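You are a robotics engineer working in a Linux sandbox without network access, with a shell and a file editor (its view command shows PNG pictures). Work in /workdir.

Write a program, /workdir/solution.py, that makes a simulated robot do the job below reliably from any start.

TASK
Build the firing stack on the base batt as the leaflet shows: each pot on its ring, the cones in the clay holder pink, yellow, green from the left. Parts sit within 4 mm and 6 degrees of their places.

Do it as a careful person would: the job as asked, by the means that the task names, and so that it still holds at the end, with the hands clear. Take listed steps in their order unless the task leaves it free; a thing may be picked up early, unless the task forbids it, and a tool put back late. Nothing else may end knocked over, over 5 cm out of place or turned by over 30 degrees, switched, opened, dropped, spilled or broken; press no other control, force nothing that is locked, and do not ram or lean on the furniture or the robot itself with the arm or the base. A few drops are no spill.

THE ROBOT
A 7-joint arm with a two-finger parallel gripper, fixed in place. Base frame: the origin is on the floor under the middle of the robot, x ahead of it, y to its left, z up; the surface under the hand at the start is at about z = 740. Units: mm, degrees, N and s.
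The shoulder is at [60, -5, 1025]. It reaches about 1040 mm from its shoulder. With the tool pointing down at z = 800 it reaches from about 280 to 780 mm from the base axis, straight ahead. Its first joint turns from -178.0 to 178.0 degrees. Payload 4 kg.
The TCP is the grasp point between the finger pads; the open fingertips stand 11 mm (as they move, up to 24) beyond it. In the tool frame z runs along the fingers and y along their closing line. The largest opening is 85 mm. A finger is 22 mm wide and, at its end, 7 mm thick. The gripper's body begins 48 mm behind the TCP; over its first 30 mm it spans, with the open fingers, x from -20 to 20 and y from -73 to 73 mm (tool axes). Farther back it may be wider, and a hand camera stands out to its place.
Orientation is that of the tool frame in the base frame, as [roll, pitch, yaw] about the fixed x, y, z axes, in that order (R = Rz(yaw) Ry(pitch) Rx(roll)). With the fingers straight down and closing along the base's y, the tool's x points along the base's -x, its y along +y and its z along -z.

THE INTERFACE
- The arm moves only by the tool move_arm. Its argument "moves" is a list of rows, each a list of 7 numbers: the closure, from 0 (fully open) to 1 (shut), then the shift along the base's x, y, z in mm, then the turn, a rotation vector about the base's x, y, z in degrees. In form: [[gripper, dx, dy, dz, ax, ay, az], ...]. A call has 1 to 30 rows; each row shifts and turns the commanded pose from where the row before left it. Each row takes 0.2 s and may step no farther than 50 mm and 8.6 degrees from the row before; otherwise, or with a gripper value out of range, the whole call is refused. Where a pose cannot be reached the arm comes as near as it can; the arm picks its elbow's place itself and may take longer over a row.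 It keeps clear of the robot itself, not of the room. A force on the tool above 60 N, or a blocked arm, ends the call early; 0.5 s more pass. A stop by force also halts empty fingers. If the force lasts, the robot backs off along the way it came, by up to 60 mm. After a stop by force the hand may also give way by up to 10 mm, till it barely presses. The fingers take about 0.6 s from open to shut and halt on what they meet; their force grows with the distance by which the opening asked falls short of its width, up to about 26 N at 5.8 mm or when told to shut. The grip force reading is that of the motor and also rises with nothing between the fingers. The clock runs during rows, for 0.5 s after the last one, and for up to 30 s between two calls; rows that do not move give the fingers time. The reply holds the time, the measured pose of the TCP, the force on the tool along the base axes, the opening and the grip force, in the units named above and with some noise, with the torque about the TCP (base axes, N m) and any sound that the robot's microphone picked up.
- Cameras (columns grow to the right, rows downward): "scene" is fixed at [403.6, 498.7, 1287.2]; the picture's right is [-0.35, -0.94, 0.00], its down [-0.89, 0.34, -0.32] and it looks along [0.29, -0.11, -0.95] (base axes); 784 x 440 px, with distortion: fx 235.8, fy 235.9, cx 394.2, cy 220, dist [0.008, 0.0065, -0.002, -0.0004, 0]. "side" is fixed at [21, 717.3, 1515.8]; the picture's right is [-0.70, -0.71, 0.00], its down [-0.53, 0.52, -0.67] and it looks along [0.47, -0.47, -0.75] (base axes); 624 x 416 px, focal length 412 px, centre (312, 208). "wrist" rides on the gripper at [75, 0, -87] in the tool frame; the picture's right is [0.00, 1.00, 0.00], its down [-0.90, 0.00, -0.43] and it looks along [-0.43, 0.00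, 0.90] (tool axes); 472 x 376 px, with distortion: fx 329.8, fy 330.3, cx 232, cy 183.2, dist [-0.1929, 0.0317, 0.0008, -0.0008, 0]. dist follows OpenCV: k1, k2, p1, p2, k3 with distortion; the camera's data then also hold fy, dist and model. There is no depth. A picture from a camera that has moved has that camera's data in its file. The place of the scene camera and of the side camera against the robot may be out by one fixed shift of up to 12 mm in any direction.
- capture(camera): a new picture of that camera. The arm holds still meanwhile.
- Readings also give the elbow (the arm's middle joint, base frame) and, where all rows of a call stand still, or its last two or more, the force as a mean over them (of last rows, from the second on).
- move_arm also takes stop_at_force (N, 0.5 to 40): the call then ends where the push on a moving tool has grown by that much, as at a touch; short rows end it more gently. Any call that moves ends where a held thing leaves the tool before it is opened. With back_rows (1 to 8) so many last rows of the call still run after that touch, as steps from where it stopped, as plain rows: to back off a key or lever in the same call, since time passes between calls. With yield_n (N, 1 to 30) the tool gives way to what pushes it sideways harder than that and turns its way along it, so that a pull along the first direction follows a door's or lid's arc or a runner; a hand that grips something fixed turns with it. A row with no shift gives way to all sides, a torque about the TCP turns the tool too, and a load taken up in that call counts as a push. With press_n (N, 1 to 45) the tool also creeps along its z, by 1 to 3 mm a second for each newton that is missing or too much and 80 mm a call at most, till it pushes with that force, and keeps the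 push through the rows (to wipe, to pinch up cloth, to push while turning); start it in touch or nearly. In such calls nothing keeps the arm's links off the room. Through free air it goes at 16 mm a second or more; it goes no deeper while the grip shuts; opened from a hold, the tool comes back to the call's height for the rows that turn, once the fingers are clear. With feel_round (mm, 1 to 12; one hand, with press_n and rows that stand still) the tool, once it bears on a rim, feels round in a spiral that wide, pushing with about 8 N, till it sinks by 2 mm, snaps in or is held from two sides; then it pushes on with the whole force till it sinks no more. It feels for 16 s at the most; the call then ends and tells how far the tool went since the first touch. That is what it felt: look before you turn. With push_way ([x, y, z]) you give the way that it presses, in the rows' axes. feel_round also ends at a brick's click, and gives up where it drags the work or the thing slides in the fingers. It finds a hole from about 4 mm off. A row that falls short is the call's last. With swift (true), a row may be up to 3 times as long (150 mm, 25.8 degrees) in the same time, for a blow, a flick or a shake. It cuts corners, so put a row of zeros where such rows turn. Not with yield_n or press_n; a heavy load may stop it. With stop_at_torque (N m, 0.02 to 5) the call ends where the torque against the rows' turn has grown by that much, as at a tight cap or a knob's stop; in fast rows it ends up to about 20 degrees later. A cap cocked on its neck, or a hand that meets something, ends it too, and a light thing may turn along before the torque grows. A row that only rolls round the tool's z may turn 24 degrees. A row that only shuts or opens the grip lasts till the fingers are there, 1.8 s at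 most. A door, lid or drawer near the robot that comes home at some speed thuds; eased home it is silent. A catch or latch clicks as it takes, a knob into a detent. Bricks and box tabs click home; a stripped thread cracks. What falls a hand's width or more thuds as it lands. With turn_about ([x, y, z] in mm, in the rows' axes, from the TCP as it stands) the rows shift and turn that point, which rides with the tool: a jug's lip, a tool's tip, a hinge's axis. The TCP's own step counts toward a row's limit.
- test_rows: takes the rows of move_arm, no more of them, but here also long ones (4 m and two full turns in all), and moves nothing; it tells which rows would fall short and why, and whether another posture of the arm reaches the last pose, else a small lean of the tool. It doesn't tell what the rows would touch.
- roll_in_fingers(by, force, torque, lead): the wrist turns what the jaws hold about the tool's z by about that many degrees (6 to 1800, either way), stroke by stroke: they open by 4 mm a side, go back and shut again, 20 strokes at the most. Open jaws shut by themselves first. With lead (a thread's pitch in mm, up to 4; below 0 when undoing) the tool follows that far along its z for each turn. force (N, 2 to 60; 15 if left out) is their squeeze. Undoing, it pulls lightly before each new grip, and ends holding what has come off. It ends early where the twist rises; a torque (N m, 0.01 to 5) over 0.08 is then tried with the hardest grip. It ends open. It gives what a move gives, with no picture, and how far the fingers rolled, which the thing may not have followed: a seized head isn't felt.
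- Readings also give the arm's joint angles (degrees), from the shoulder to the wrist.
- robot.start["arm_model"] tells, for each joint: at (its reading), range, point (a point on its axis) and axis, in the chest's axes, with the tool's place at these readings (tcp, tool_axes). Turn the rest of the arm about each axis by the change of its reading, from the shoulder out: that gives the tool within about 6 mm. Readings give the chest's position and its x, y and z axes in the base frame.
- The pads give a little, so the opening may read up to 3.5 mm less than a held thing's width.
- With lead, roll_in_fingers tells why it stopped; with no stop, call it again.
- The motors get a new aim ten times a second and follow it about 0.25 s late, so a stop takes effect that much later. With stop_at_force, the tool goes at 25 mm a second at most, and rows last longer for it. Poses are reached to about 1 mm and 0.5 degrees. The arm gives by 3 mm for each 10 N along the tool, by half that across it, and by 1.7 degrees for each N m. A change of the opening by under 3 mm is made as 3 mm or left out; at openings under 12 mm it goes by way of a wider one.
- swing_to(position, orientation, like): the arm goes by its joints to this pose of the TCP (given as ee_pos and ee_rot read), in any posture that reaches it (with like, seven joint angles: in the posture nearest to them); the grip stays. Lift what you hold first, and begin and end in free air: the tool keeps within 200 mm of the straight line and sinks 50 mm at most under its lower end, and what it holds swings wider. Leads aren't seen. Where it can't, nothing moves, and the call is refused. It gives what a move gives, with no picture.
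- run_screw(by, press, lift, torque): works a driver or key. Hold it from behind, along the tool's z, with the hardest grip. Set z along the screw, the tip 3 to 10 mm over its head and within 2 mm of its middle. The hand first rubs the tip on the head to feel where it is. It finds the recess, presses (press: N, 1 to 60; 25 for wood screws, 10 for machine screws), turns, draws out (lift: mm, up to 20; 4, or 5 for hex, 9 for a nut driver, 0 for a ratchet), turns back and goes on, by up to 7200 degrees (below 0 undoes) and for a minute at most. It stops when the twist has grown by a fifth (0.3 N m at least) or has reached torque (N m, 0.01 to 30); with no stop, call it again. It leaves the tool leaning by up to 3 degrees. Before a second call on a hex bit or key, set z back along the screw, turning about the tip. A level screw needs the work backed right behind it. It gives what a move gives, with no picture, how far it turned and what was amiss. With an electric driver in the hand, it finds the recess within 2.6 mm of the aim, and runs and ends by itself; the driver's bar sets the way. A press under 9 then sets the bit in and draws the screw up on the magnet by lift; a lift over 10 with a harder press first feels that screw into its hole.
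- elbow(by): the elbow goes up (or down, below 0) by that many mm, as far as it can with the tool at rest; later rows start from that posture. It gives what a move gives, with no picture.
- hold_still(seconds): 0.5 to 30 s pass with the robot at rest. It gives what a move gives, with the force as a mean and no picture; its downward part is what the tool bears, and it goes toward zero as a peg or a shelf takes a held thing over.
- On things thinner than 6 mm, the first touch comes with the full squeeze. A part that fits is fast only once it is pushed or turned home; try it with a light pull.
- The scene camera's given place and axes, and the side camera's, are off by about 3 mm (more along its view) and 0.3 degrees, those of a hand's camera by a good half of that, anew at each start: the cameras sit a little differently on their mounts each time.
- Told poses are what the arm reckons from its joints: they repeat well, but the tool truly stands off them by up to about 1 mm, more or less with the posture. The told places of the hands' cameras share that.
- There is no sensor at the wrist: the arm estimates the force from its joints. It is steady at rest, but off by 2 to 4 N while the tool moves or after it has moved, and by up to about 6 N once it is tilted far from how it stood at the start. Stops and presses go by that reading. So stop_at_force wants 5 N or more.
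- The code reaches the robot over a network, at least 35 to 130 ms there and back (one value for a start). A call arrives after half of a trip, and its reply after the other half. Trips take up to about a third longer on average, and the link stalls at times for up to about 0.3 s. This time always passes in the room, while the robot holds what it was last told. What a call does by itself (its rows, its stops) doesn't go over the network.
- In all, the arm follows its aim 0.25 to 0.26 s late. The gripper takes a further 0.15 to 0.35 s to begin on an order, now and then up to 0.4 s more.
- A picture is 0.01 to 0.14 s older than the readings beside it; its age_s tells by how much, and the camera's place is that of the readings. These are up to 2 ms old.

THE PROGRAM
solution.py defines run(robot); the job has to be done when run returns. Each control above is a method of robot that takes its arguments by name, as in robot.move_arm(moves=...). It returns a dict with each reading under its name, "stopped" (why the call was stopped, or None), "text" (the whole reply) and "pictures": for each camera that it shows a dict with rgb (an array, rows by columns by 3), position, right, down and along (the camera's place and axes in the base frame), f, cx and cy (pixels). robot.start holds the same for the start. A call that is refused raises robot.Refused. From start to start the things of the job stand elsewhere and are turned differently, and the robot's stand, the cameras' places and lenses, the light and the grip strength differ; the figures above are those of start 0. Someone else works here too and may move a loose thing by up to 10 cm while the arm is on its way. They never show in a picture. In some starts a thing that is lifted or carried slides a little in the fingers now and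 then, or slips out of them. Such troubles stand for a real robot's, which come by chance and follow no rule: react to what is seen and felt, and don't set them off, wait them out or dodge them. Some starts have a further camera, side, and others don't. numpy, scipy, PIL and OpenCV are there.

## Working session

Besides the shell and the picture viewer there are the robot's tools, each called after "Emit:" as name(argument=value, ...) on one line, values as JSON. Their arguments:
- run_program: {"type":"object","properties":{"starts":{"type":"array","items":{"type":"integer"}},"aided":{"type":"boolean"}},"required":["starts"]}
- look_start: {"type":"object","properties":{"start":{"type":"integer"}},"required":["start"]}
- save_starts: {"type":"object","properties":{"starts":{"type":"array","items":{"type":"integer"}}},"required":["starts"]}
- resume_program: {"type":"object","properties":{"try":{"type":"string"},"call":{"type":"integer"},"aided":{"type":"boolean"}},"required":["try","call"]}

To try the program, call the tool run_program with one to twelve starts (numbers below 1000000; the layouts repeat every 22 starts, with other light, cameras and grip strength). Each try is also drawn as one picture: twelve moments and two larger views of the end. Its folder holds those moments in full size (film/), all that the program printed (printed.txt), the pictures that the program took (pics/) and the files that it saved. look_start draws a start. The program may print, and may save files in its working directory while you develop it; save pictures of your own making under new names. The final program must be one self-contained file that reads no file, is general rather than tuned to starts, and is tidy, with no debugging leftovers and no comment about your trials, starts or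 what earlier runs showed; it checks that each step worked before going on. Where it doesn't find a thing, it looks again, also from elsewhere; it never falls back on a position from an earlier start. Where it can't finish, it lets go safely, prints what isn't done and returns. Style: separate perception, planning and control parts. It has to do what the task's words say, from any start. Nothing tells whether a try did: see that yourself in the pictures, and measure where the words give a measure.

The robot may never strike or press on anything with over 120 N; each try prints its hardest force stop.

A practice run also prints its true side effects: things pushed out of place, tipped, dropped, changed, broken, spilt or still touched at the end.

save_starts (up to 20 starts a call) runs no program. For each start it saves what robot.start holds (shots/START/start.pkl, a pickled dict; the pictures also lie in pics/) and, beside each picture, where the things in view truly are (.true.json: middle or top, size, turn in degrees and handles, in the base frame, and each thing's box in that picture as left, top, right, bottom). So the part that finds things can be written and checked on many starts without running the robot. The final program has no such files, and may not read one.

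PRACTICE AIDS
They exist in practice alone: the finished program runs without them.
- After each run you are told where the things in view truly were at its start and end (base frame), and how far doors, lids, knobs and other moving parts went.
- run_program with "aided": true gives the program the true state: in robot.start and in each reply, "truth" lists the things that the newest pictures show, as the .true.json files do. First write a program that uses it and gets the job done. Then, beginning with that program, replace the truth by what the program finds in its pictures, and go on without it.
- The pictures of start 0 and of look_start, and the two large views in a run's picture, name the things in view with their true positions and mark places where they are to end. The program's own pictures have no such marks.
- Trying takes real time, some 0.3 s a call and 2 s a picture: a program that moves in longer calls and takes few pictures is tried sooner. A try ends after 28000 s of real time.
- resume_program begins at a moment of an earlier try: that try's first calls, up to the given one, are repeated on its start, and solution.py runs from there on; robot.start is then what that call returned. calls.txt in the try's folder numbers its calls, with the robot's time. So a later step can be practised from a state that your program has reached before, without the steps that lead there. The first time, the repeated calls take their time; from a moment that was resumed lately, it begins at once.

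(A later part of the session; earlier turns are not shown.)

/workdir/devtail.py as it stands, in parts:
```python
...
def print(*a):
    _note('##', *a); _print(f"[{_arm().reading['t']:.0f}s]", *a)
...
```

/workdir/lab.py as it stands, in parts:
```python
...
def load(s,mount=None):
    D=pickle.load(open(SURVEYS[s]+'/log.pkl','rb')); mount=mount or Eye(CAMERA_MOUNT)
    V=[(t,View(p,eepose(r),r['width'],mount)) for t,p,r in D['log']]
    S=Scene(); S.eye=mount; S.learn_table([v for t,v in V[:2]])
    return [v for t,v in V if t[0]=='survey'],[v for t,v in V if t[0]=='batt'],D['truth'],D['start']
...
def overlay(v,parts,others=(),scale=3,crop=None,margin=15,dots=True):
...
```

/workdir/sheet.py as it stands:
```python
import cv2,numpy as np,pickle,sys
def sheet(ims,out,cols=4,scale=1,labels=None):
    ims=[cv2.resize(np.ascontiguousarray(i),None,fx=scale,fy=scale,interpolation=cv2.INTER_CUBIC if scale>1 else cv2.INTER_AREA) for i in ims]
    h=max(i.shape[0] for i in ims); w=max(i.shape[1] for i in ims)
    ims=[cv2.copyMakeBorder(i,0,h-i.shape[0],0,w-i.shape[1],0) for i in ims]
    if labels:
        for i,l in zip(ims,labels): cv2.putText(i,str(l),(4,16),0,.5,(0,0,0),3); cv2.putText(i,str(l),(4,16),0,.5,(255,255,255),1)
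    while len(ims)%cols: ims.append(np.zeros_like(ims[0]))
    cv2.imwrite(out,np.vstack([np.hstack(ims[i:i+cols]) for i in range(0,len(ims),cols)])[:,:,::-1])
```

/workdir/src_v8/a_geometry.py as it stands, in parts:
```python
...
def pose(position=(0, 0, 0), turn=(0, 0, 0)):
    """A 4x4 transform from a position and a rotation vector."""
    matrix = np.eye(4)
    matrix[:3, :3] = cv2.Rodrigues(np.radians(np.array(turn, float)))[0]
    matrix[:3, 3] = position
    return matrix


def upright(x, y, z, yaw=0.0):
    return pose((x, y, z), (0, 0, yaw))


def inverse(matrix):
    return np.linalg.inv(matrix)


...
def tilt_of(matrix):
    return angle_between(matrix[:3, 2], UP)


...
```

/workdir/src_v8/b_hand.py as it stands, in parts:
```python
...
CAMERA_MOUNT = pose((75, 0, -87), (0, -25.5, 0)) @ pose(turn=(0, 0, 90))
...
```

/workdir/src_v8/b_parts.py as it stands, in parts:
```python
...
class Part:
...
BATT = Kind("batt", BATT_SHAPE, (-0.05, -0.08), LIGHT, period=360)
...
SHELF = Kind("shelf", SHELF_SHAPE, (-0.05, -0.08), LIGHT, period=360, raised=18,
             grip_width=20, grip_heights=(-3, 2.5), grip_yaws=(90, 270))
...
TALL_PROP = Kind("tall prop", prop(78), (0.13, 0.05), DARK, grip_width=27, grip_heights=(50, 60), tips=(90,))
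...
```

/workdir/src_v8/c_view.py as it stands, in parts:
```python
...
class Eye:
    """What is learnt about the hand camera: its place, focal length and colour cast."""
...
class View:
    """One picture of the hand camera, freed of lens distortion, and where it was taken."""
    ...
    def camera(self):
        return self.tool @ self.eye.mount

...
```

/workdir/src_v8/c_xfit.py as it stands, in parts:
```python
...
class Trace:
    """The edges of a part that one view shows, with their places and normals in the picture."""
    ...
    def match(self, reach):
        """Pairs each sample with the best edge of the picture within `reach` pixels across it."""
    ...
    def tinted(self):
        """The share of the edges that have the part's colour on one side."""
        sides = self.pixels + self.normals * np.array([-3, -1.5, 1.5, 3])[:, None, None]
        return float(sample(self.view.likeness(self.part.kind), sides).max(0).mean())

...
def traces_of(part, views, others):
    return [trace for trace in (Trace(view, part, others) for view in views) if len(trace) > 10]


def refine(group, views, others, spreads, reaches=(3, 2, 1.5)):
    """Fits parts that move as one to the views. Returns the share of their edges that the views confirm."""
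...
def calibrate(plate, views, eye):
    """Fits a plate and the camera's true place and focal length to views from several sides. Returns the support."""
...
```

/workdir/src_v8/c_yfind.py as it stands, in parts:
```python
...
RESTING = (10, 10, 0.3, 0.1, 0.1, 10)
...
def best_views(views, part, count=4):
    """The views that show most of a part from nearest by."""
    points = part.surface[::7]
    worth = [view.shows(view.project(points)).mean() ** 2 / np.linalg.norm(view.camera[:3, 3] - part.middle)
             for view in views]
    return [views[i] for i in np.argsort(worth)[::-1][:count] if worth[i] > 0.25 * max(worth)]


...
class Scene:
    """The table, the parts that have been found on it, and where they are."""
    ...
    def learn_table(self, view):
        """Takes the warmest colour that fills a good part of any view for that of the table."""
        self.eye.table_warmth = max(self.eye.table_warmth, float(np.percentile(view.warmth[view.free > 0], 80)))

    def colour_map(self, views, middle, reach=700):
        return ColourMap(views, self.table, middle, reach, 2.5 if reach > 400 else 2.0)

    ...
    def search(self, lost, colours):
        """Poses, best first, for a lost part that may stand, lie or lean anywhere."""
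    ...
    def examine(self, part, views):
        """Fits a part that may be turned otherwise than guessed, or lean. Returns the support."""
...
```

View /workdir/v/a.png

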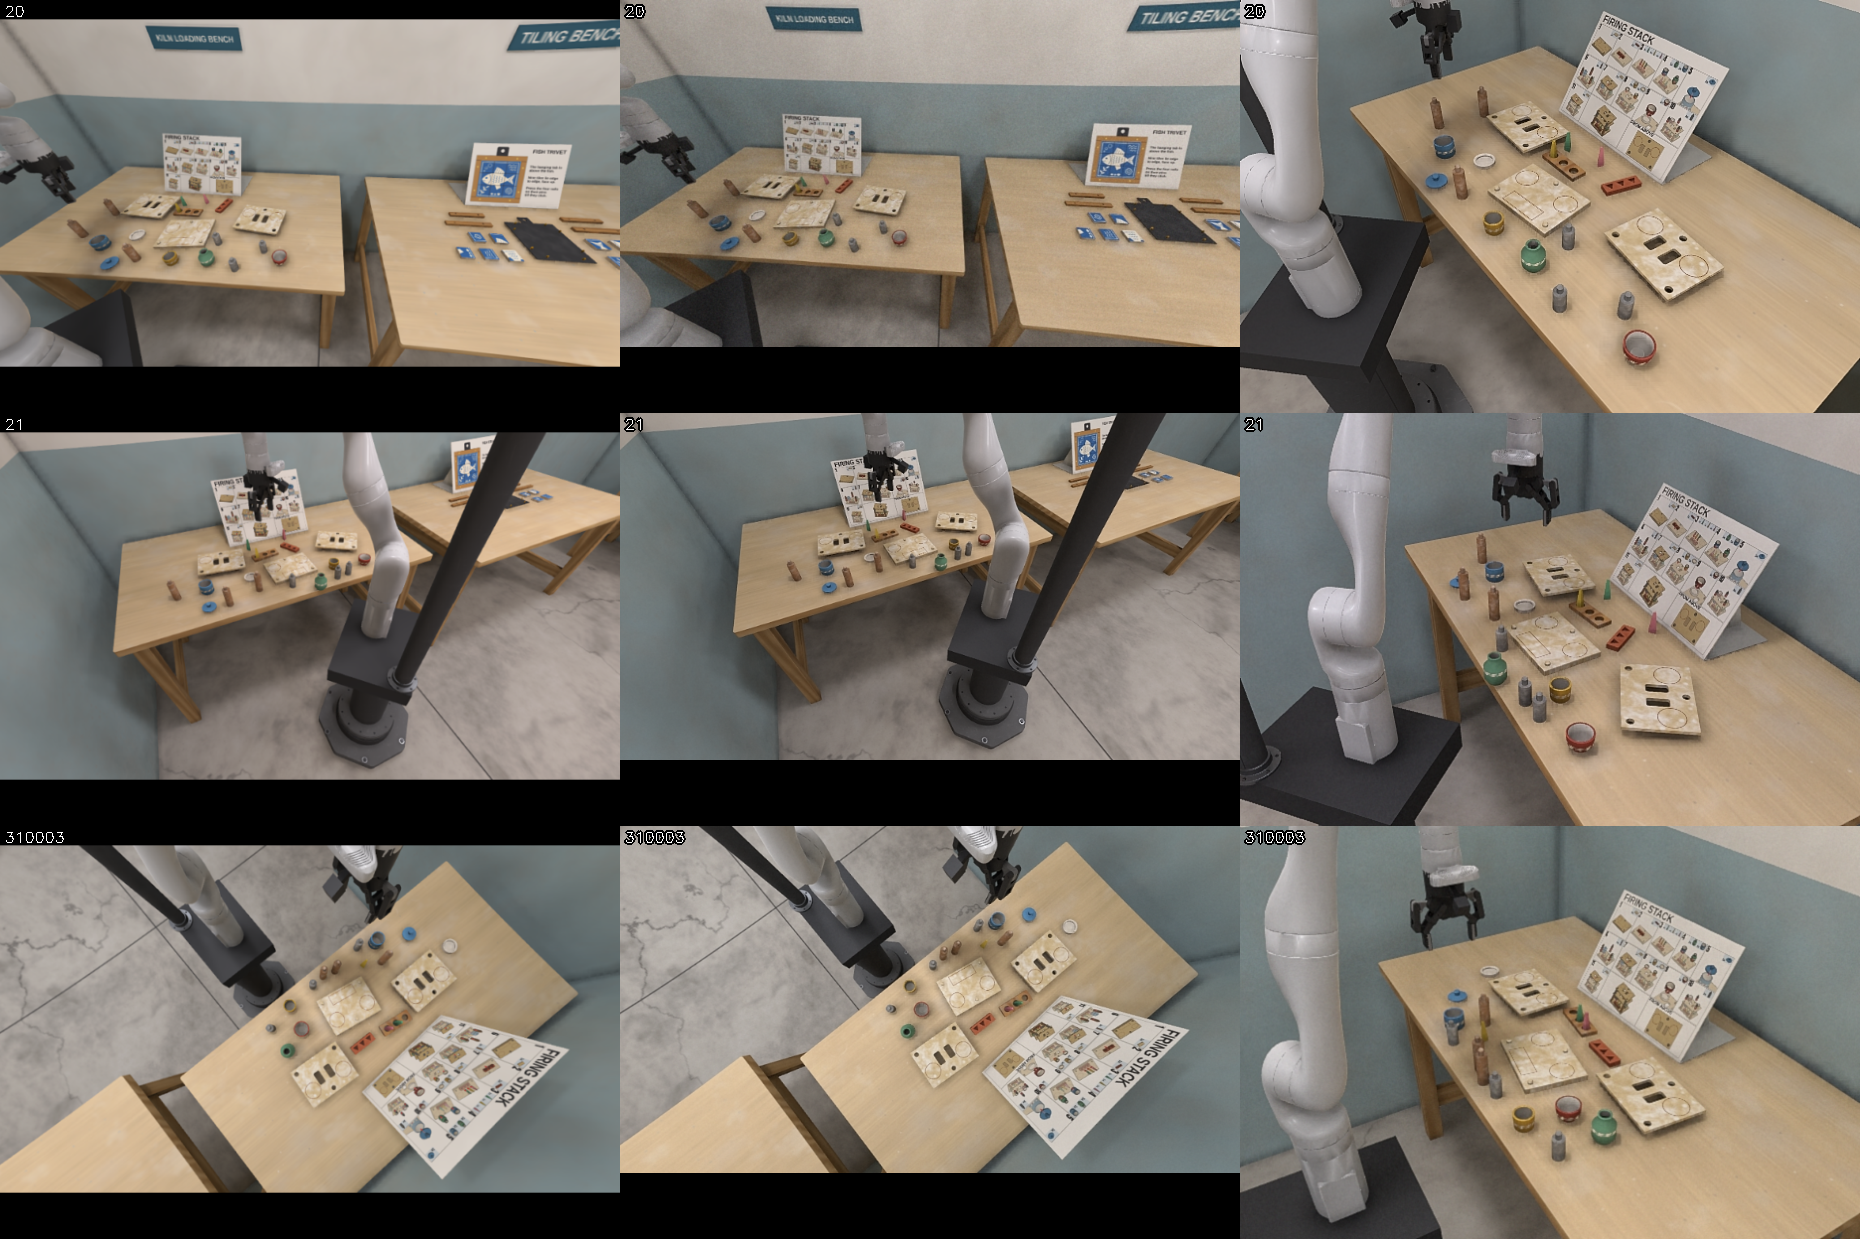

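Emit:
run_program(starts=[310012,310013,310014,310015,310016,310017,310018,310019,310020,310021])

```text
start 310012: the program ran to its end; ended at 3556 s after 1295 calls; force stops 0; side effects: none; picture: runs/050_start310012/film.png
truly, at the start (base frame, mm): base batt middle [262.0, -435.0, 752.0], turned -180.0 degrees; tall kiln prop middle [639.0, -322.0, 787.0], turned 39.0 degrees; tall kiln prop middle [651.0, -386.0, 787.0], turned 104.0 degrees; tall kiln prop middle [295.0, -324.0, 787.0], turned -84.0 degrees; short kiln prop middle [224.0, -307.0, 773.0], turned -176.0 degrees; short kiln prop middle [-67.0, -401.0, 773.0], turned 64.0 degrees; short kiln prop middle [175.0, -309.0, 773.0], turned -26.0 degrees; slotted shelf middle [584.0, -573.0, 762.0], turned -178.0 degrees; slotted shelf middle [13.0, -576.0, 762.0], turned 178.0 degrees; cone holder middle [205.0, -644.0, 747.0], turned -145.0 degrees; firing cone middle [239.0, -567.0, 769.0], turned -49.0 degrees; firing cone middle [296.0, -651.0, 769.0], turned 143.0 degrees; firing cone middle [431.0, -676.0, 769.0], turned 71.0 degrees; salt jar middle [448.0, -440.0, 761.0], turned -19.0 degrees; salt jar lid middle [578.0, -441.0, 753.0], turned -25.0 degrees; bud vase middle [-158.0, -412.0, 773.0], turned 129.0 degrees
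truly, at the end (base frame, mm): base batt middle [262.0, -435.0, 752.0], turned -180.0 degrees; tall kiln prop middle [345.0, -379.0, 803.0], turned 9.0 degrees; tall kiln prop middle [679.0, -446.0, 754.0], turned -108.0 degrees; tall kiln prop middle [295.0, -324.0, 787.0], turned -84.0 degrees; short kiln prop middle [224.0, -307.0, 773.0], turned -176.0 degrees; short kiln prop middle [-67.0, -401.0, 773.0], turned 64.0 degrees; short kiln prop middle [175.0, -309.0, 773.0], turned -26.0 degrees; slotted shelf middle [584.0, -573.0, 762.0], turned -178.0 degrees; slotted shelf middle [13.0, -576.0, 762.0], turned 178.0 degrees; cone holder middle [262.0, -387.0, 763.0], turned -180.0 degrees; firing cone middle [295.0, -382.0, 790.0], turned -60.0 degrees; firing cone middle [262.0, -387.0, 790.0], turned -179.0 degrees; firing cone middle [232.0, -386.0, 790.0], turned -179.0 degrees; salt jar middle [328.0, -459.0, 777.0], turned -34.0 degrees; salt jar lid middle [328.0, -459.0, 804.0], turned -36.0 degrees; bud vase middle [196.0, -460.0, 789.0], turned -180.0 degrees
Setback: the vase slipped out of the fingers.
Setback: the lid has moved.
Setback: the tall prop slipped out of the fingers.
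Setback: the tall prop was not found.
Setback: the tall prop was not found.
Setback: the tall prop was not found.
Setback: the tall prop was not found.
Setback: the tall prop was not found.
Setback: the tall prop was not found.
Not done: right tall prop, back tall prop, lower shelf, dish, cup, bowl, left short prop, right short prop, back short prop, top shelf.

start 310013: the program ran to its end; ended at 542 s after 360 calls; force stops 0; side effects: none; picture: runs/050_start310013/film.png
truly, at the start (base frame, mm): base batt middle [473.0, -8.0, 752.0], turned -1.0 degrees; tall kiln prop middle [365.0, 302.0, 787.0], turned 161.0 degrees; tall kiln prop middle [547.0, 400.0, 787.0], turned -34.0 degrees; tall kiln prop middle [358.0, 152.0, 787.0], turned -119.0 degrees; short kiln prop middle [493.0, -122.0, 773.0], turned 112.0 degrees; short kiln prop middle [369.0, -189.0, 773.0], turned -168.0 degrees; short kiln prop middle [524.0, -191.0, 773.0], turned 27.0 degrees; slotted shelf middle [625.0, 216.0, 762.0], turned -89.0 degrees; slotted shelf middle [633.0, -342.0, 762.0], turned -91.0 degrees; cone holder middle [663.0, -132.0, 747.0], turned -109.0 degrees; firing cone middle [732.0, -69.0, 769.0], turned 86.0 degrees; firing cone middle [734.0, -10.0, 769.0], turned 142.0 degrees; firing cone middle [734.0, 102.0, 769.0], turned 9.0 degrees; salt jar middle [460.0, 293.0, 761.0], turned -151.0 degrees; salt jar lid middle [412.0, 418.0, 753.0], turned -19.0 degrees; bud vase middle [448.0, -438.0, 773.0], turned 131.0 degrees
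truly, at the end (base frame, mm): base batt middle [473.0, -8.0, 752.0], turned -1.0 degrees; tall kiln prop middle [390.0, -64.0, 803.0], turned 101.0 degrees; tall kiln prop middle [554.0, -66.0, 803.0], turned -79.0 degrees; tall kiln prop middle [474.0, 50.0, 803.0], turned -134.0 degrees; short kiln prop middle [555.0, -67.0, 875.0], turned 126.0 degrees; short kiln prop middle [473.0, 50.0, 875.0], turned -123.0 degrees; short kiln prop middle [390.0, -65.0, 875.0], turned 40.0 degrees; slotted shelf middle [473.0, -8.0, 896.0], turned 0.0 degrees; slotted shelf middle [473.0, -8.0, 838.0], turned -1.0 degrees; cone holder middle [473.0, -57.0, 763.0], turned 0.0 degrees; firing cone middle [440.0, -61.0, 790.0], turned 120.0 degrees; firing cone middle [470.0, -61.0, 790.0], turned 120.0 degrees; firing cone middle [503.0, -58.0, 790.0], turned 0.0 degrees; salt jar middle [408.0, 17.0, 777.0], turned 173.0 degrees; salt jar lid middle [408.0, 17.0, 804.0], turned -65.0 degrees; bud vase middle [540.0, 16.0, 789.0], turned 172.0 degrees
The stack is built.

start 310014: the program ran to its end; ended at 573 s after 368 calls; force stops 0; side effects: none; picture: runs/050_start310014/film.png
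truly, at the start (base frame, mm): base batt middle [469.0, 84.0, 752.0], turned -98.0 degrees; tall kiln prop middle [705.0, 103.0, 787.0], turned -2.0 degrees; tall kiln prop middle [383.0, 430.0, 787.0], turned -17.0 degrees; tall kiln prop middle [333.0, 434.0, 787.0], turned -30.0 degrees; short kiln prop middle [436.0, -283.0, 773.0], turned 86.0 degrees; short kiln prop middle [402.0, -60.0, 773.0], turned 26.0 degrees; short kiln prop middle [377.0, -287.0, 773.0], turned -30.0 degrees; slotted shelf middle [590.0, 359.0, 762.0], turned -87.0 degrees; slotted shelf middle [611.0, -188.0, 762.0], turned -96.0 degrees; cone holder middle [652.0, 30.0, 747.0], turned 162.0 degrees; firing cone middle [649.0, 142.0, 769.0], turned 95.0 degrees; firing cone middle [711.0, 193.0, 769.0], turned 99.0 degrees; firing cone middle [725.0, 145.0, 769.0], turned 8.0 degrees; salt jar middle [453.0, 297.0, 761.0], turned 74.0 degrees; salt jar lid middle [336.0, 137.0, 753.0], turned 1.0 degrees; bud vase middle [313.0, -297.0, 773.0], turned 170.0 degrees
truly, at the end (base frame, mm): base batt middle [469.0, 84.0, 752.0], turned -98.0 degrees; tall kiln prop middle [425.0, 174.0, 803.0], turned 20.0 degrees; tall kiln prop middle [401.0, 10.0, 803.0], turned -70.0 degrees; tall kiln prop middle [526.0, 76.0, 803.0], turned -83.0 degrees; short kiln prop middle [425.0, 174.0, 875.0], turned 152.0 degrees; short kiln prop middle [527.0, 76.0, 875.0], turned 48.0 degrees; short kiln prop middle [401.0, 10.0, 875.0], turned 22.0 degrees; slotted shelf middle [471.0, 84.0, 896.0], turned -98.0 degrees; slotted shelf middle [469.0, 85.0, 838.0], turned -98.0 degrees; cone holder middle [421.0, 90.0, 763.0], turned -98.0 degrees; firing cone middle [420.0, 118.0, 790.0],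 turned 142.0 degrees; firing cone middle [416.0, 89.0, 790.0], turned 143.0 degrees; firing cone middle [416.0, 60.0, 790.0], turned -98.0 degrees; salt jar middle [502.0, 146.0, 777.0], turned 51.0 degrees; salt jar lid middle [502.0, 146.0, 804.0], turned -7.0 degrees; bud vase middle [483.0, 15.0, 789.0], turned -137.0 degrees
The stack is built.

start 310015: the program ran to its end; ended at 561 s after 359 calls; force stops 0; side effects: none; picture: runs/050_start310015/film.png
truly, at the start (base frame, mm): base batt middle [475.0, -193.0, 752.0], turned -133.0 degrees; tall kiln prop middle [523.0, -48.0, 787.0], turned -120.0 degrees; tall kiln prop middle [310.0, -84.0, 787.0], turned 119.0 degrees; tall kiln prop middle [580.0, 144.0, 787.0], turned -15.0 degrees; short kiln prop middle [175.0, -256.0, 773.0], turned -173.0 degrees; short kiln prop middle [140.0, -422.0, 773.0], turned 84.0 degrees; short kiln prop middle [226.0, -547.0, 773.0], turned -138.0 degrees; slotted shelf middle [719.0, -47.0, 762.0], turned -133.0 degrees; slotted shelf middle [359.0, -443.0, 762.0], turned -128.0 degrees; cone holder middle [563.0, -364.0, 747.0], turned -138.0 degrees; firing cone middle [549.0, -288.0, 769.0], turned -129.0 degrees; firing cone middle [652.0, -209.0, 769.0], turned -136.0 degrees; firing cone middle [658.0, -332.0, 769.0], turned 47.0 degrees; salt jar middle [759.0, 122.0, 761.0], turned -129.0 degrees; salt jar lid middle [435.0, 2.0, 753.0], turned -99.0 degrees; bud vase middle [177.0, -358.0, 773.0], turned -85.0 degrees
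truly, at the end (base frame, mm): base batt middle [475.0, -193.0, 752.0], turned -133.0 degrees; tall kiln prop middle [377.0, -214.0, 803.0], turned -148.0 degrees; tall kiln prop middle [492.0, -94.0, 803.0], turned 105.0 degrees; tall kiln prop middle [518.0, -233.0, 803.0], turned -58.0 degrees; short kiln prop middle [518.0, -234.0, 875.0], turned -126.0 degrees; short kiln prop middle [492.0, -95.0, 875.0], turned 146.0 degrees; short kiln prop middle [378.0, -214.0, 875.0], turned -105.0 degrees; slotted shelf middle [477.0, -194.0, 896.0], turned -134.0 degrees; slotted shelf middle [476.0, -193.0, 838.0], turned -133.0 degrees; cone holder middle [440.0, -159.0, 763.0], turned -134.0 degrees; firing cone middle [461.0, -138.0, 790.0], turned -133.0 degrees; firing cone middle [440.0, -159.0, 790.0], turned -133.0 degrees; firing cone middle [415.0, -179.0, 790.0], turned 107.0 degrees; salt jar middle [538.0, -162.0, 777.0], turned -157.0 degrees; salt jar lid middle [538.0, -162.0, 804.0], turned -112.0 degrees; bud vase middle [448.0, -257.0, 789.0], turned -54.0 degrees
The stack is built.

start 310016: the program ran to its end; ended at 534 s after 354 calls; force stops 0; side effects: none; picture: runs/050_start310016/film.png
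truly, at the start (base frame, mm): base batt middle [223.0, -474.0, 752.0], turned -179.0 degrees; tall kiln prop middle [661.0, -319.0, 787.0], turned 13.0 degrees; tall kiln prop middle [488.0, -433.0, 787.0], turned 29.0 degrees; tall kiln prop middle [709.0, -478.0, 787.0], turned 122.0 degrees; short kiln prop middle [60.0, -329.0, 773.0], turned 112.0 degrees; short kiln prop middle [-35.0, -345.0, 773.0], turned 64.0 degrees; short kiln prop middle [-162.0, -555.0, 773.0], turned 120.0 degrees; slotted shelf middle [503.0, -573.0, 762.0], turned -175.0 degrees; slotted shelf middle [-5.0, -565.0, 762.0], turned 180.0 degrees; cone holder middle [175.0, -677.0, 747.0], turned -177.0 degrees; firing cone middle [163.0, -618.0, 769.0], turned -157.0 degrees; firing cone middle [296.0, -659.0, 769.0], turned 85.0 degrees; firing cone middle [346.0, -691.0, 769.0], turned 12.0 degrees; salt jar middle [686.0, -556.0, 761.0], turned 163.0 degrees; salt jar lid middle [265.0, -326.0, 753.0], turned 107.0 degrees; bud vase middle [-6.0, -412.0, 773.0], turned 120.0 degrees
truly, at the end (base frame, mm): base batt middle [223.0, -474.0, 752.0], turned -179.0 degrees; tall kiln prop middle [139.0, -419.0, 803.0], turned -45.0 degrees; tall kiln prop middle [305.0, -416.0, 803.0], turned 15.0 degrees; tall kiln prop middle [225.0, -533.0, 803.0], turned 63.0 degrees; short kiln prop middle [225.0, -533.0, 875.0], turned 129.0 degrees; short kiln prop middle [140.0, -419.0, 875.0], turned 96.0 degrees; short kiln prop middle [306.0, -416.0, 875.0], turned 166.0 degrees; slotted shelf middle [224.0, -476.0, 896.0], turned -179.0 degrees; slotted shelf middle [224.0, -475.0, 838.0], turned -179.0 degrees; cone holder middle [223.0, -424.0, 763.0], turned -179.0 degrees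; firing cone middle [252.0, -424.0, 790.0], turned -179.0 degrees; firing cone middle [223.0, -424.0, 790.0], turned -179.0 degrees; firing cone middle [195.0, -420.0, 790.0], turned -58.0 degrees; salt jar middle [289.0, -497.0, 777.0], turned -165.0 degrees; salt jar lid middle [289.0, -497.0, 804.0], turned 93.0 degrees; bud vase middle [158.0, -500.0, 789.0], turned 136.0 degrees
The stack is built.

start 310017: the program ran to its end; ended at 658 s after 407 calls; force stops 0; side effects: none; picture: runs/050_start310017/film.png
truly, at the start (base frame, mm): base batt middle [561.0, -95.0, 752.0], turned -137.0 degrees; tall kiln prop middle [674.0, -251.0, 787.0], turned 72.0 degrees; tall kiln prop middle [426.0, 16.0, 787.0], turned -128.0 degrees; tall kiln prop middle [793.0, 340.0, 787.0], turned -84.0 degrees; short kiln prop middle [359.0, -434.0, 773.0], turned 30.0 degrees; short kiln prop middle [469.0, -12.0, 773.0], turned -125.0 degrees; short kiln prop middle [433.0, -157.0, 773.0], turned -38.0 degrees; slotted shelf middle [801.0, 55.0, 762.0], turned -135.0 degrees; slotted shelf middle [467.0, -332.0, 762.0], turned -135.0 degrees; cone holder middle [601.0, -222.0, 747.0], turned -134.0 degrees; firing cone middle [663.0, -304.0, 769.0], turned -73.0 degrees; firing cone middle [732.0, -186.0, 769.0], turned 12.0 degrees; firing cone middle [813.0, -84.0, 769.0], turned -27.0 degrees; salt jar middle [879.0, 188.0, 761.0], turned 118.0 degrees; salt jar lid middle [708.0, 186.0, 753.0], turned 111.0 degrees; bud vase middle [268.0, -360.0, 773.0], turned -20.0 degrees
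truly, at the end (base frame, mm): base batt middle [561.0, -95.0, 752.0], turned -137.0 degrees; tall kiln prop middle [462.0, -110.0, 803.0], turned 84.0 degrees; tall kiln prop middle [601.0, -137.0, 803.0], turned -145.0 degrees; tall kiln prop middle [584.0, 3.0, 803.0], turned -50.0 degrees; short kiln prop middle [462.0, -109.0, 875.0], turned 73.0 degrees; short kiln prop middle [601.0, -137.0, 875.0], turned -157.0 degrees; short kiln prop middle [584.0, 2.0, 875.0], turned -10.0 degrees; slotted shelf middle [563.0, -95.0, 896.0], turned -137.0 degrees; slotted shelf middle [563.0, -95.0, 838.0], turned -137.0 degrees; cone holder middle [528.0, -59.0, 763.0], turned -137.0 degrees; firing cone middle [524.0, -57.0, 790.0], turned 103.0 degrees; firing cone middle [502.0, -78.0, 790.0], turned 102.0 degrees; salt jar middle [625.0, -66.0, 777.0], turned 58.0 degrees; salt jar lid middle [626.0, -67.0, 804.0], turned 94.0 degrees; bud vase middle [529.0, -157.0, 789.0], turned 23.0 degrees; drip dish middle [628.0, -70.0, 847.0], turned -24.0 degrees
Setback: the tall prop slipped out of the fingers.
The stack is built.

start 310018: the program ran to its end; ended at 539 s after 368 calls; force stops 0; side effects: none; picture: runs/050_start310018/film.png
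truly, at the start (base frame, mm): base batt middle [585.0, -143.0, 752.0], turned -138.0 degrees; tall kiln prop middle [735.0, 88.0, 787.0], turned -57.0 degrees; tall kiln prop middle [518.0, 5.0, 787.0], turned 78.0 degrees; tall kiln prop middle [636.0, 102.0, 787.0], turned 33.0 degrees; short kiln prop middle [208.0, -411.0, 773.0], turned 85.0 degrees; short kiln prop middle [624.0, -293.0, 773.0], turned -62.0 degrees; short kiln prop middle [209.0, -301.0, 773.0], turned 61.0 degrees; slotted shelf middle [840.0, -55.0, 762.0], turned -131.0 degrees; slotted shelf middle [455.0, -395.0, 762.0], turned -141.0 degrees; cone holder middle [601.0, -404.0, 747.0], turned -153.0 degrees; firing cone middle [749.0, -315.0, 769.0], turned 33.0 degrees; firing cone middle [724.0, -345.0, 769.0], turned -132.0 degrees; firing cone middle [688.0, -301.0, 769.0], turned 104.0 degrees; salt jar middle [730.0, 197.0, 761.0], turned -15.0 degrees; salt jar lid middle [902.0, 172.0, 753.0], turned 115.0 degrees; bud vase middle [249.0, -353.0, 773.0], turned 132.0 degrees
truly, at the end (base frame, mm): base batt middle [585.0, -143.0, 752.0], turned -138.0 degrees; tall kiln prop middle [485.0, -157.0, 803.0], turned -89.0 degrees; tall kiln prop middle [624.0, -186.0, 803.0], turned 57.0 degrees; tall kiln prop middle [608.0, -46.0, 803.0], turned 15.0 degrees; short kiln prop middle [486.0, -158.0, 875.0], turned 129.0 degrees; short kiln prop middle [609.0, -47.0, 875.0], turned -34.0 degrees; short kiln prop middle [624.0, -187.0, 875.0], turned 102.0 degrees; slotted shelf middle [586.0, -144.0, 838.0], turned -138.0 degrees; slotted shelf middle [586.0, -144.0, 896.0], turned -137.0 degrees; cone holder middle [552.0, -107.0, 763.0], turned -138.0 degrees; firing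 cone middle [569.0, -85.0, 790.0], turned 102.0 degrees; firing cone middle [551.0, -101.0, 790.0], turned -17.0 degrees; firing cone middle [529.0, -127.0, 790.0], turned -137.0 degrees; salt jar middle [651.0, -117.0, 777.0], turned -47.0 degrees; salt jar lid middle [651.0, -116.0, 804.0], turned 130.0 degrees; bud vase middle [552.0, -206.0, 789.0], turned 175.0 degrees
The stack is built.

start 310019: the program ran to its end; ended at 520 s after 359 calls; force stops 0; side effects: none; picture: runs/050_start310019/film.png
truly, at the start (base frame, mm): base batt middle [393.0, 329.0, 752.0], turned -35.0 degrees; tall kiln prop middle [477.0, 540.0, 787.0], turned 174.0 degrees; tall kiln prop middle [265.0, 421.0, 787.0], turned 130.0 degrees; tall kiln prop middle [133.0, 422.0, 787.0], turned 117.0 degrees; short kiln prop middle [525.0, -20.0, 773.0], turned -88.0 degrees; short kiln prop middle [513.0, 499.0, 773.0], turned -165.0 degrees; short kiln prop middle [700.0, -3.0, 773.0], turned -136.0 degrees; slotted shelf middle [324.0, 597.0, 762.0], turned -46.0 degrees; slotted shelf middle [670.0, 185.0, 762.0], turned -62.0 degrees; cone holder middle [598.0, 351.0, 747.0], turned 32.0 degrees; firing cone middle [483.0, 433.0, 769.0], turned -45.0 degrees; firing cone middle [426.0, 490.0, 769.0], turned -45.0 degrees; firing cone middle [454.0, 462.0, 769.0], turned -45.0 degrees; salt jar middle [145.0, 587.0, 761.0], turned 127.0 degrees; salt jar lid middle [280.0, 245.0, 753.0], turned -123.0 degrees; bud vase middle [420.0, 56.0, 773.0], turned -101.0 degrees
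truly, at the end (base frame, mm): base batt middle [394.0, 329.0, 752.0], turned -35.0 degrees; tall kiln prop middle [427.0, 376.0, 803.0], turned 170.0 degrees; tall kiln prop middle [294.0, 330.0, 803.0], turned 125.0 degrees; tall kiln prop middle [429.0, 235.0, 803.0], turned 68.0 degrees; short kiln prop middle [293.0, 329.0, 875.0], turned -33.0 degrees; short kiln prop middle [426.0, 377.0, 875.0], turned -170.0 degrees; short kiln prop middle [430.0, 235.0, 875.0], turned -110.0 degrees; slotted shelf middle [394.0, 330.0, 838.0], turned -34.0 degrees; slotted shelf middle [394.0, 329.0, 896.0], turned -33.0 degrees; cone holder middle [367.0, 289.0, 763.0], turned -35.0 degrees; firing cone middle [342.0, 305.0, 790.0], turned -35.0 degrees; firing cone middle [366.0, 284.0, 790.0], turned -156.0 degrees; firing cone middle [391.0, 271.0, 790.0], turned -36.0 degrees; salt jar middle [354.0, 387.0, 777.0], turned 92.0 degrees; salt jar lid middle [353.0, 387.0, 804.0], turned -113.0 degrees; bud vase middle [462.0, 311.0, 789.0], turned -76.0 degrees
The stack is built.

start 310020: the program ran to its end; ended at 563 s after 368 calls; force stops 0; side effects: none; picture: runs/050_start310020/film.png
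truly, at the start (base frame, mm): base batt middle [258.0, -458.0, 752.0], turned 177.0 degrees; tall kiln prop middle [663.0, -477.0, 787.0], turned -172.0 degrees; tall kiln prop middle [361.0, -665.0, 787.0], turned 150.0 degrees; tall kiln prop middle [465.0, -309.0, 787.0], turned -109.0 degrees; short kiln prop middle [-8.0, -347.0, 773.0], turned 45.0 degrees; short kiln prop middle [-137.0, -368.0, 773.0], turned 143.0 degrees; short kiln prop middle [172.0, -344.0, 773.0], turned 31.0 degrees; slotted shelf middle [527.0, -557.0, 762.0], turned -177.0 degrees; slotted shelf middle [-1.0, -617.0, 762.0], turned 178.0 degrees; cone holder middle [169.0, -609.0, 747.0], turned -49.0 degrees; firing cone middle [286.0, -606.0, 769.0], turned -172.0 degrees; firing cone middle [365.0, -594.0, 769.0], turned -172.0 degrees; firing cone middle [255.0, -675.0, 769.0], turned -159.0 degrees; salt jar middle [699.0, -411.0, 761.0], turned -82.0 degrees; salt jar lid middle [484.0, -380.0, 753.0], turned -78.0 degrees; bud vase middle [-168.0, -620.0, 773.0], turned -96.0 degrees
truly, at the end (base frame, mm): base batt middle [258.0, -458.0, 752.0], turned 177.0 degrees; tall kiln prop middle [178.0, -398.0, 803.0], turned 141.0 degrees; tall kiln prop middle [344.0, -405.0, 803.0], turned 161.0 degrees; tall kiln prop middle [256.0, -515.0, 803.0], turned -142.0 degrees; short kiln prop middle [256.0, -516.0, 875.0], turned 73.0 degrees; short kiln prop middle [344.0, -406.0, 875.0], turned -160.0 degrees; short kiln prop middle [178.0, -398.0, 875.0], turned 30.0 degrees; slotted shelf middle [259.0, -460.0, 896.0], turned 177.0 degrees; slotted shelf middle [258.0, -458.0, 838.0], turned 177.0 degrees; cone holder middle [261.0, -410.0, 763.0], turned 177.0 degrees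; firing cone middle [291.0, -411.0, 790.0], turned 177.0 degrees; firing cone middle [261.0, -409.0, 790.0], turned 177.0 degrees; firing cone middle [234.0, -405.0, 790.0], turned -62.0 degrees; salt jar middle [324.0, -486.0, 777.0], turned -117.0 degrees; salt jar lid middle [323.0, -486.0, 804.0], turned -94.0 degrees; bud vase middle [191.0, -479.0, 789.0], turned -51.0 degrees
The stack is built.

start 310021: the program ran to its end; ended at 552 s after 354 calls; force stops 0; side effects: none; picture: runs/050_start310021/film.png
truly, at the start (base frame, mm): base batt middle [405.0, 330.0, 752.0], turned -44.0 degrees; tall kiln prop middle [302.0, 215.0, 787.0], turned -15.0 degrees; tall kiln prop middle [258.0, 271.0, 787.0], turned -53.0 degrees; tall kiln prop middle [286.0, 403.0, 787.0], turned 136.0 degrees; short kiln prop middle [525.0, -21.0, 773.0], turned -108.0 degrees; short kiln prop middle [778.0, 28.0, 773.0], turned 95.0 degrees; short kiln prop middle [382.0, 193.0, 773.0], turned -77.0 degrees; slotted shelf middle [253.0, 563.0, 762.0], turned -39.0 degrees; slotted shelf middle [679.0, 214.0, 762.0], turned -57.0 degrees; cone holder middle [561.0, 359.0, 747.0], turned -69.0 degrees; firing cone middle [489.0, 497.0, 769.0], turned -147.0 degrees; firing cone middle [339.0, 453.0, 769.0], turned -166.0 degrees; firing cone middle [353.0, 628.0, 769.0], turned -39.0 degrees; salt jar middle [-1.0, 554.0, 761.0], turned 62.0 degrees; salt jar lid middle [126.0, 417.0, 753.0], turned -90.0 degrees; bud vase middle [640.0, -60.0, 773.0], turned -88.0 degrees
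truly, at the end (base frame, mm): base batt middle [405.0, 330.0, 752.0], turned -44.0 degrees; tall kiln prop middle [445.0, 371.0, 803.0], turned -15.0 degrees; tall kiln prop middle [425.0, 231.0, 803.0], turned -66.0 degrees; tall kiln prop middle [306.0, 346.0, 803.0], turned 137.0 degrees; short kiln prop middle [306.0, 346.0, 875.0], turned -47.0 degrees; short kiln prop middle [426.0, 231.0, 875.0], turned 125.0 degrees; short kiln prop middle [445.0, 371.0, 875.0], turned -62.0 degrees; slotted shelf middle [405.0, 330.0, 896.0], turned -44.0 degrees; slotted shelf middle [405.0, 330.0, 838.0], turned -44.0 degrees; cone holder middle [371.0, 295.0, 763.0], turned -44.0 degrees; firing cone middle [349.0, 311.0, 790.0], turned -164.0 degrees; firing cone middle [370.0, 290.0, 790.0], turned -164.0 degrees; firing cone middle [388.0, 272.0, 790.0], turned 76.0 degrees; salt jar middle [375.0, 393.0, 777.0], turned 18.0 degrees; salt jar lid middle [375.0, 394.0, 804.0], turned -119.0 degrees; bud vase middle [469.0, 301.0, 789.0], turned -43.0 degrees
The stack is built.
```

```bash
cd /workdir && python3 - <<'E'
import cv2,numpy as np,glob,json
from sheet import sheet
d='runs/050_start310012'
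w=sorted(glob.glob(d+'/pics/*_wrist.png'),key=lambda f:int(f.split('/')[-1].split('_')[0]))
t=[0.]+[float(l.split()[1]) for l in open(d+'/calls.txt') if 'capture' in l]
print(len(w),len(t))
rd=lambda f: cv2.imread(f)[:,:,::-1]
idx=[i for i in range(len(w)) if 330<t[i]<700][:64]
print(idx[0],idx[-1])
sheet([rd(w[i]) for i in idx],'v/b.png',8,.5,[f'{i} {t[i]}' for i in idx])
E
```

```text
628 628
90 153
```

View /workdir/v/b.png

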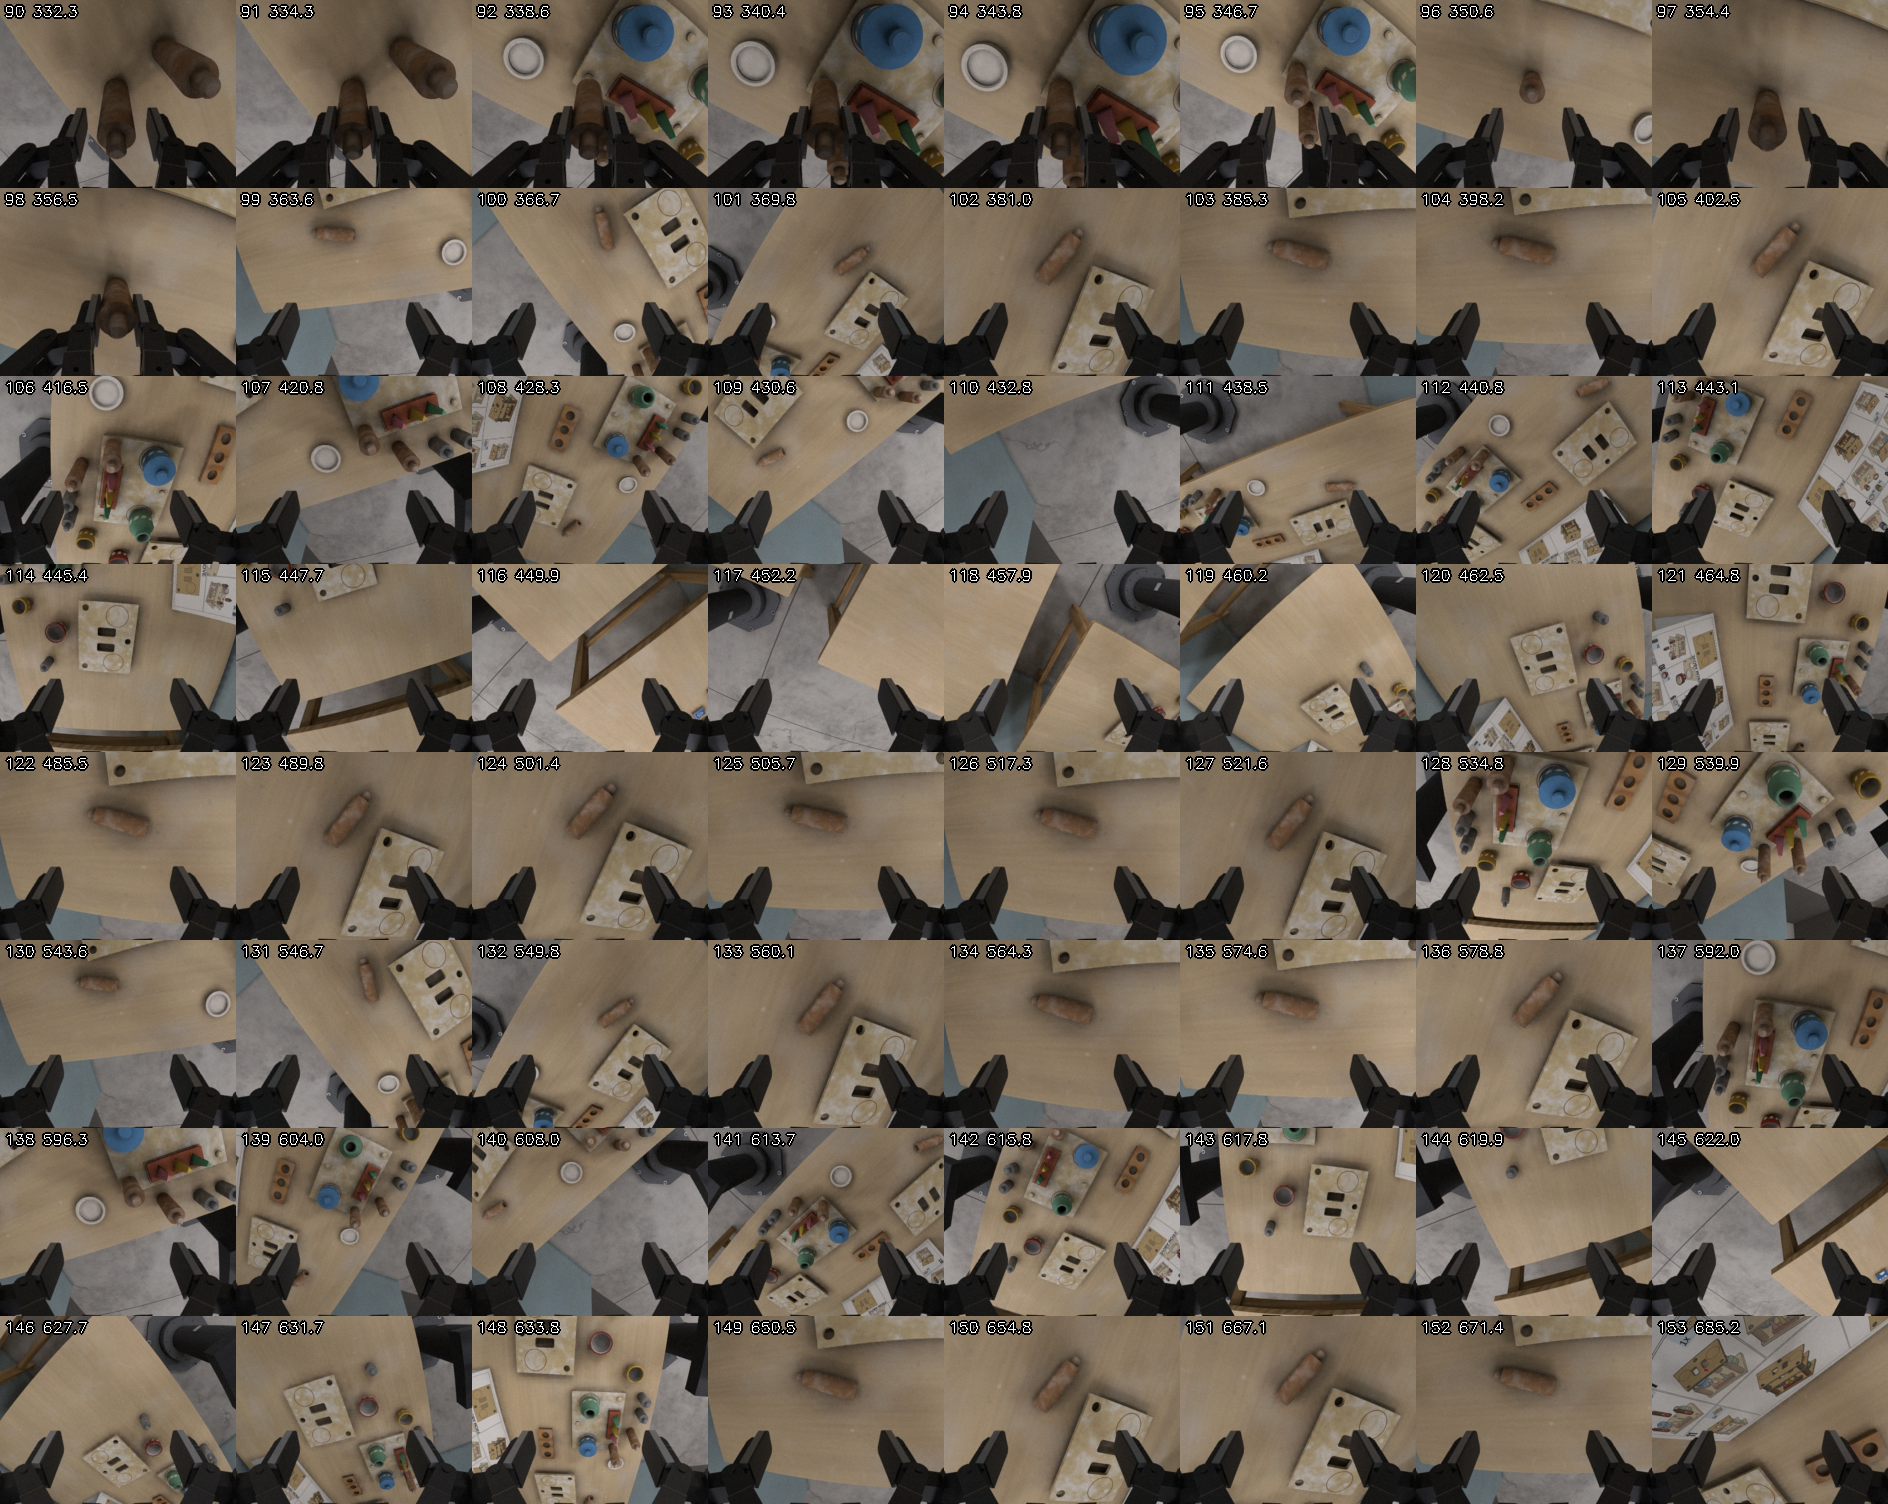

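```bash
cd /workdir && cat > t76.py <<'E'
from lab import *
import json
def unaided(d):
    w=sorted(glob.glob(f'runs/{d}/pics/*_wrist.png'),key=lambda f:int(f.split('/')[-1].split('_')[0]))
    eye=Eye(CAMERA_MOUNT)
    def get(i,opening=85):
        j=json.load(open(w[i][:-3]+'json')); j['rgb']=cv2.imread(w[i])[:,:,::-1]
        C=np.eye(4); C[:3,:3]=Rotation.from_matrix(np.array([j['right'],j['down'],j['along']]).T).as_matrix(); C[:3,3]=j['position']
        v=View(j,C@inverse(CAMERA_MOUNT),opening,eye); v.index=i; return v
    return get,eye
if __name__=='__main__':
    get,eye=unaided('050_start310012'); S=Scene(); S.eye=eye
    V=[get(i) for i in range(0,22)]
    for v in V[:14]: S.learn_table(v)
    b=Part(BATT,upright(262,-435,740,180)); near=sorted(V,key=lambda v:np.linalg.norm(v.camera[:3,3]-b.middle))[:3]; print([v.index for v in near])
    print(calibrate(b,near+best_views(V[:12],b),eye),eye.zoom,eye.table_warmth); S.table=b.pose[2,3]; print(S.table)
    S.parts=[b,Part(SHELF,upright(584,-573,758,-178))]
    lost=Part(TALL_PROP,upright(651,-386,768)); W=[get(i) for i in(99,100,101)]
    G=S.search(lost,S.colour_map(W,np.array([651,-386,740]),280))
    ims=[]
    for g in G[:2]:
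        p=Part(TALL_PROP,g); views=[get(102),get(103)]
        print('guess',p.middle,tilt_of(g)); s=S.examine(p,views); print('examine',s,p.middle,tilt_of(p.pose),refine([p],views,S.parts,RESTING),[t.tinted() for t in traces_of(p,views,S.parts)])
        for v in views:
            t=Trace(v,p).match(1.5); print(len(t),np.percentile(t.weights,(10,30,50,70,90)),np.mean(np.linalg.norm(t.pixels-t.targets,axis=1)<.8))
            ims+=[overlay(v,[p],scale=4,margin=25),overlay(v,[p],scale=4,margin=25,dots=False)]
    sheet(ims,'v/a.png',4)
E
time python3 t76.py
```

```text
[17, 16, 18]
0.8727036758591732 0.995044394551678 0.36295485496520996
739.656247707403
guess [ 679.94 -442.54  753.15] 90.0009451077497
examine 0.2411395403589294 [ 678.64 -444.8   753.26] 90.00259752054143 0.24281397377851305 [0.7095988988876343, 0.7049483060836792]
143 [0.   0.   0.11 0.33 1.  ] 0.5104895104895105
158 [0.   0.08 0.26 0.54 0.9 ] 0.5886075949367089
guess [ 366.12 -382.2   802.66] 0.003247917442010717
examine 0.0 [ 366.12 -382.2   802.66] 0.003247917442010717 0.0 []Traceback (most recent call last):
  File "/workdir/t76.py", line 25, in <module>
    t=Trace(v,p).match(1.5); print(len(t),np.percentile(t.weights,(10,30,50,70,90)),np.mean(np.linalg.norm(t.pixels-t.targets,axis=1)<.8))
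  File "/workdir/src/c_xfit.py", line 41, in match
    profile = sum(sample(self.view.rgb, lines + self.along[:, None] * k, cv2.INTER_CUBIC) for k in (-1, 0, 1)) / 3
              ~~~^^^^^^^^^^^^^^^^^^^^^^^^^^^^^^^^^^^^^^^^^^^^^^^^^^^^^^^^^^^^^^^^^^^^^^^^^^^^^^^^^^^^^^^^^^^^^
  File "/workdir/src/c_xfit.py", line 41, in <genexpr>
    profile = sum(sample(self.view.rgb, lines + self.along[:, None] * k, cv2.INTER_CUBIC) for k in (-1, 0, 1)) / 3
                  ~~~~~~^^^^^^^^^^^^^^^^^^^^^^^^^^^^^^^^^^^^^^^^^^^^^^^^^^^^^^^^^^^^^^^^^
  File "/workdir/src/c_view.py", line 16, in sample
    return cv2.remap(image, pixels.astype(np.float32), None, method)
           ~~~~~~~~~^^^^^^^^^^^^^^^^^^^^^^^^^^^^^^^^^^^^^^^^^^^^^^^^
cv2.error: OpenCV(4.12.0) /io/opencv/modules/imgproc/src/imgwarp.cpp:1703: error: (-215:Assertion failed) !_map1.empty() in function 'remap'


real	0m21.578s
user	0m21.724s
sys	0m0.613s
```

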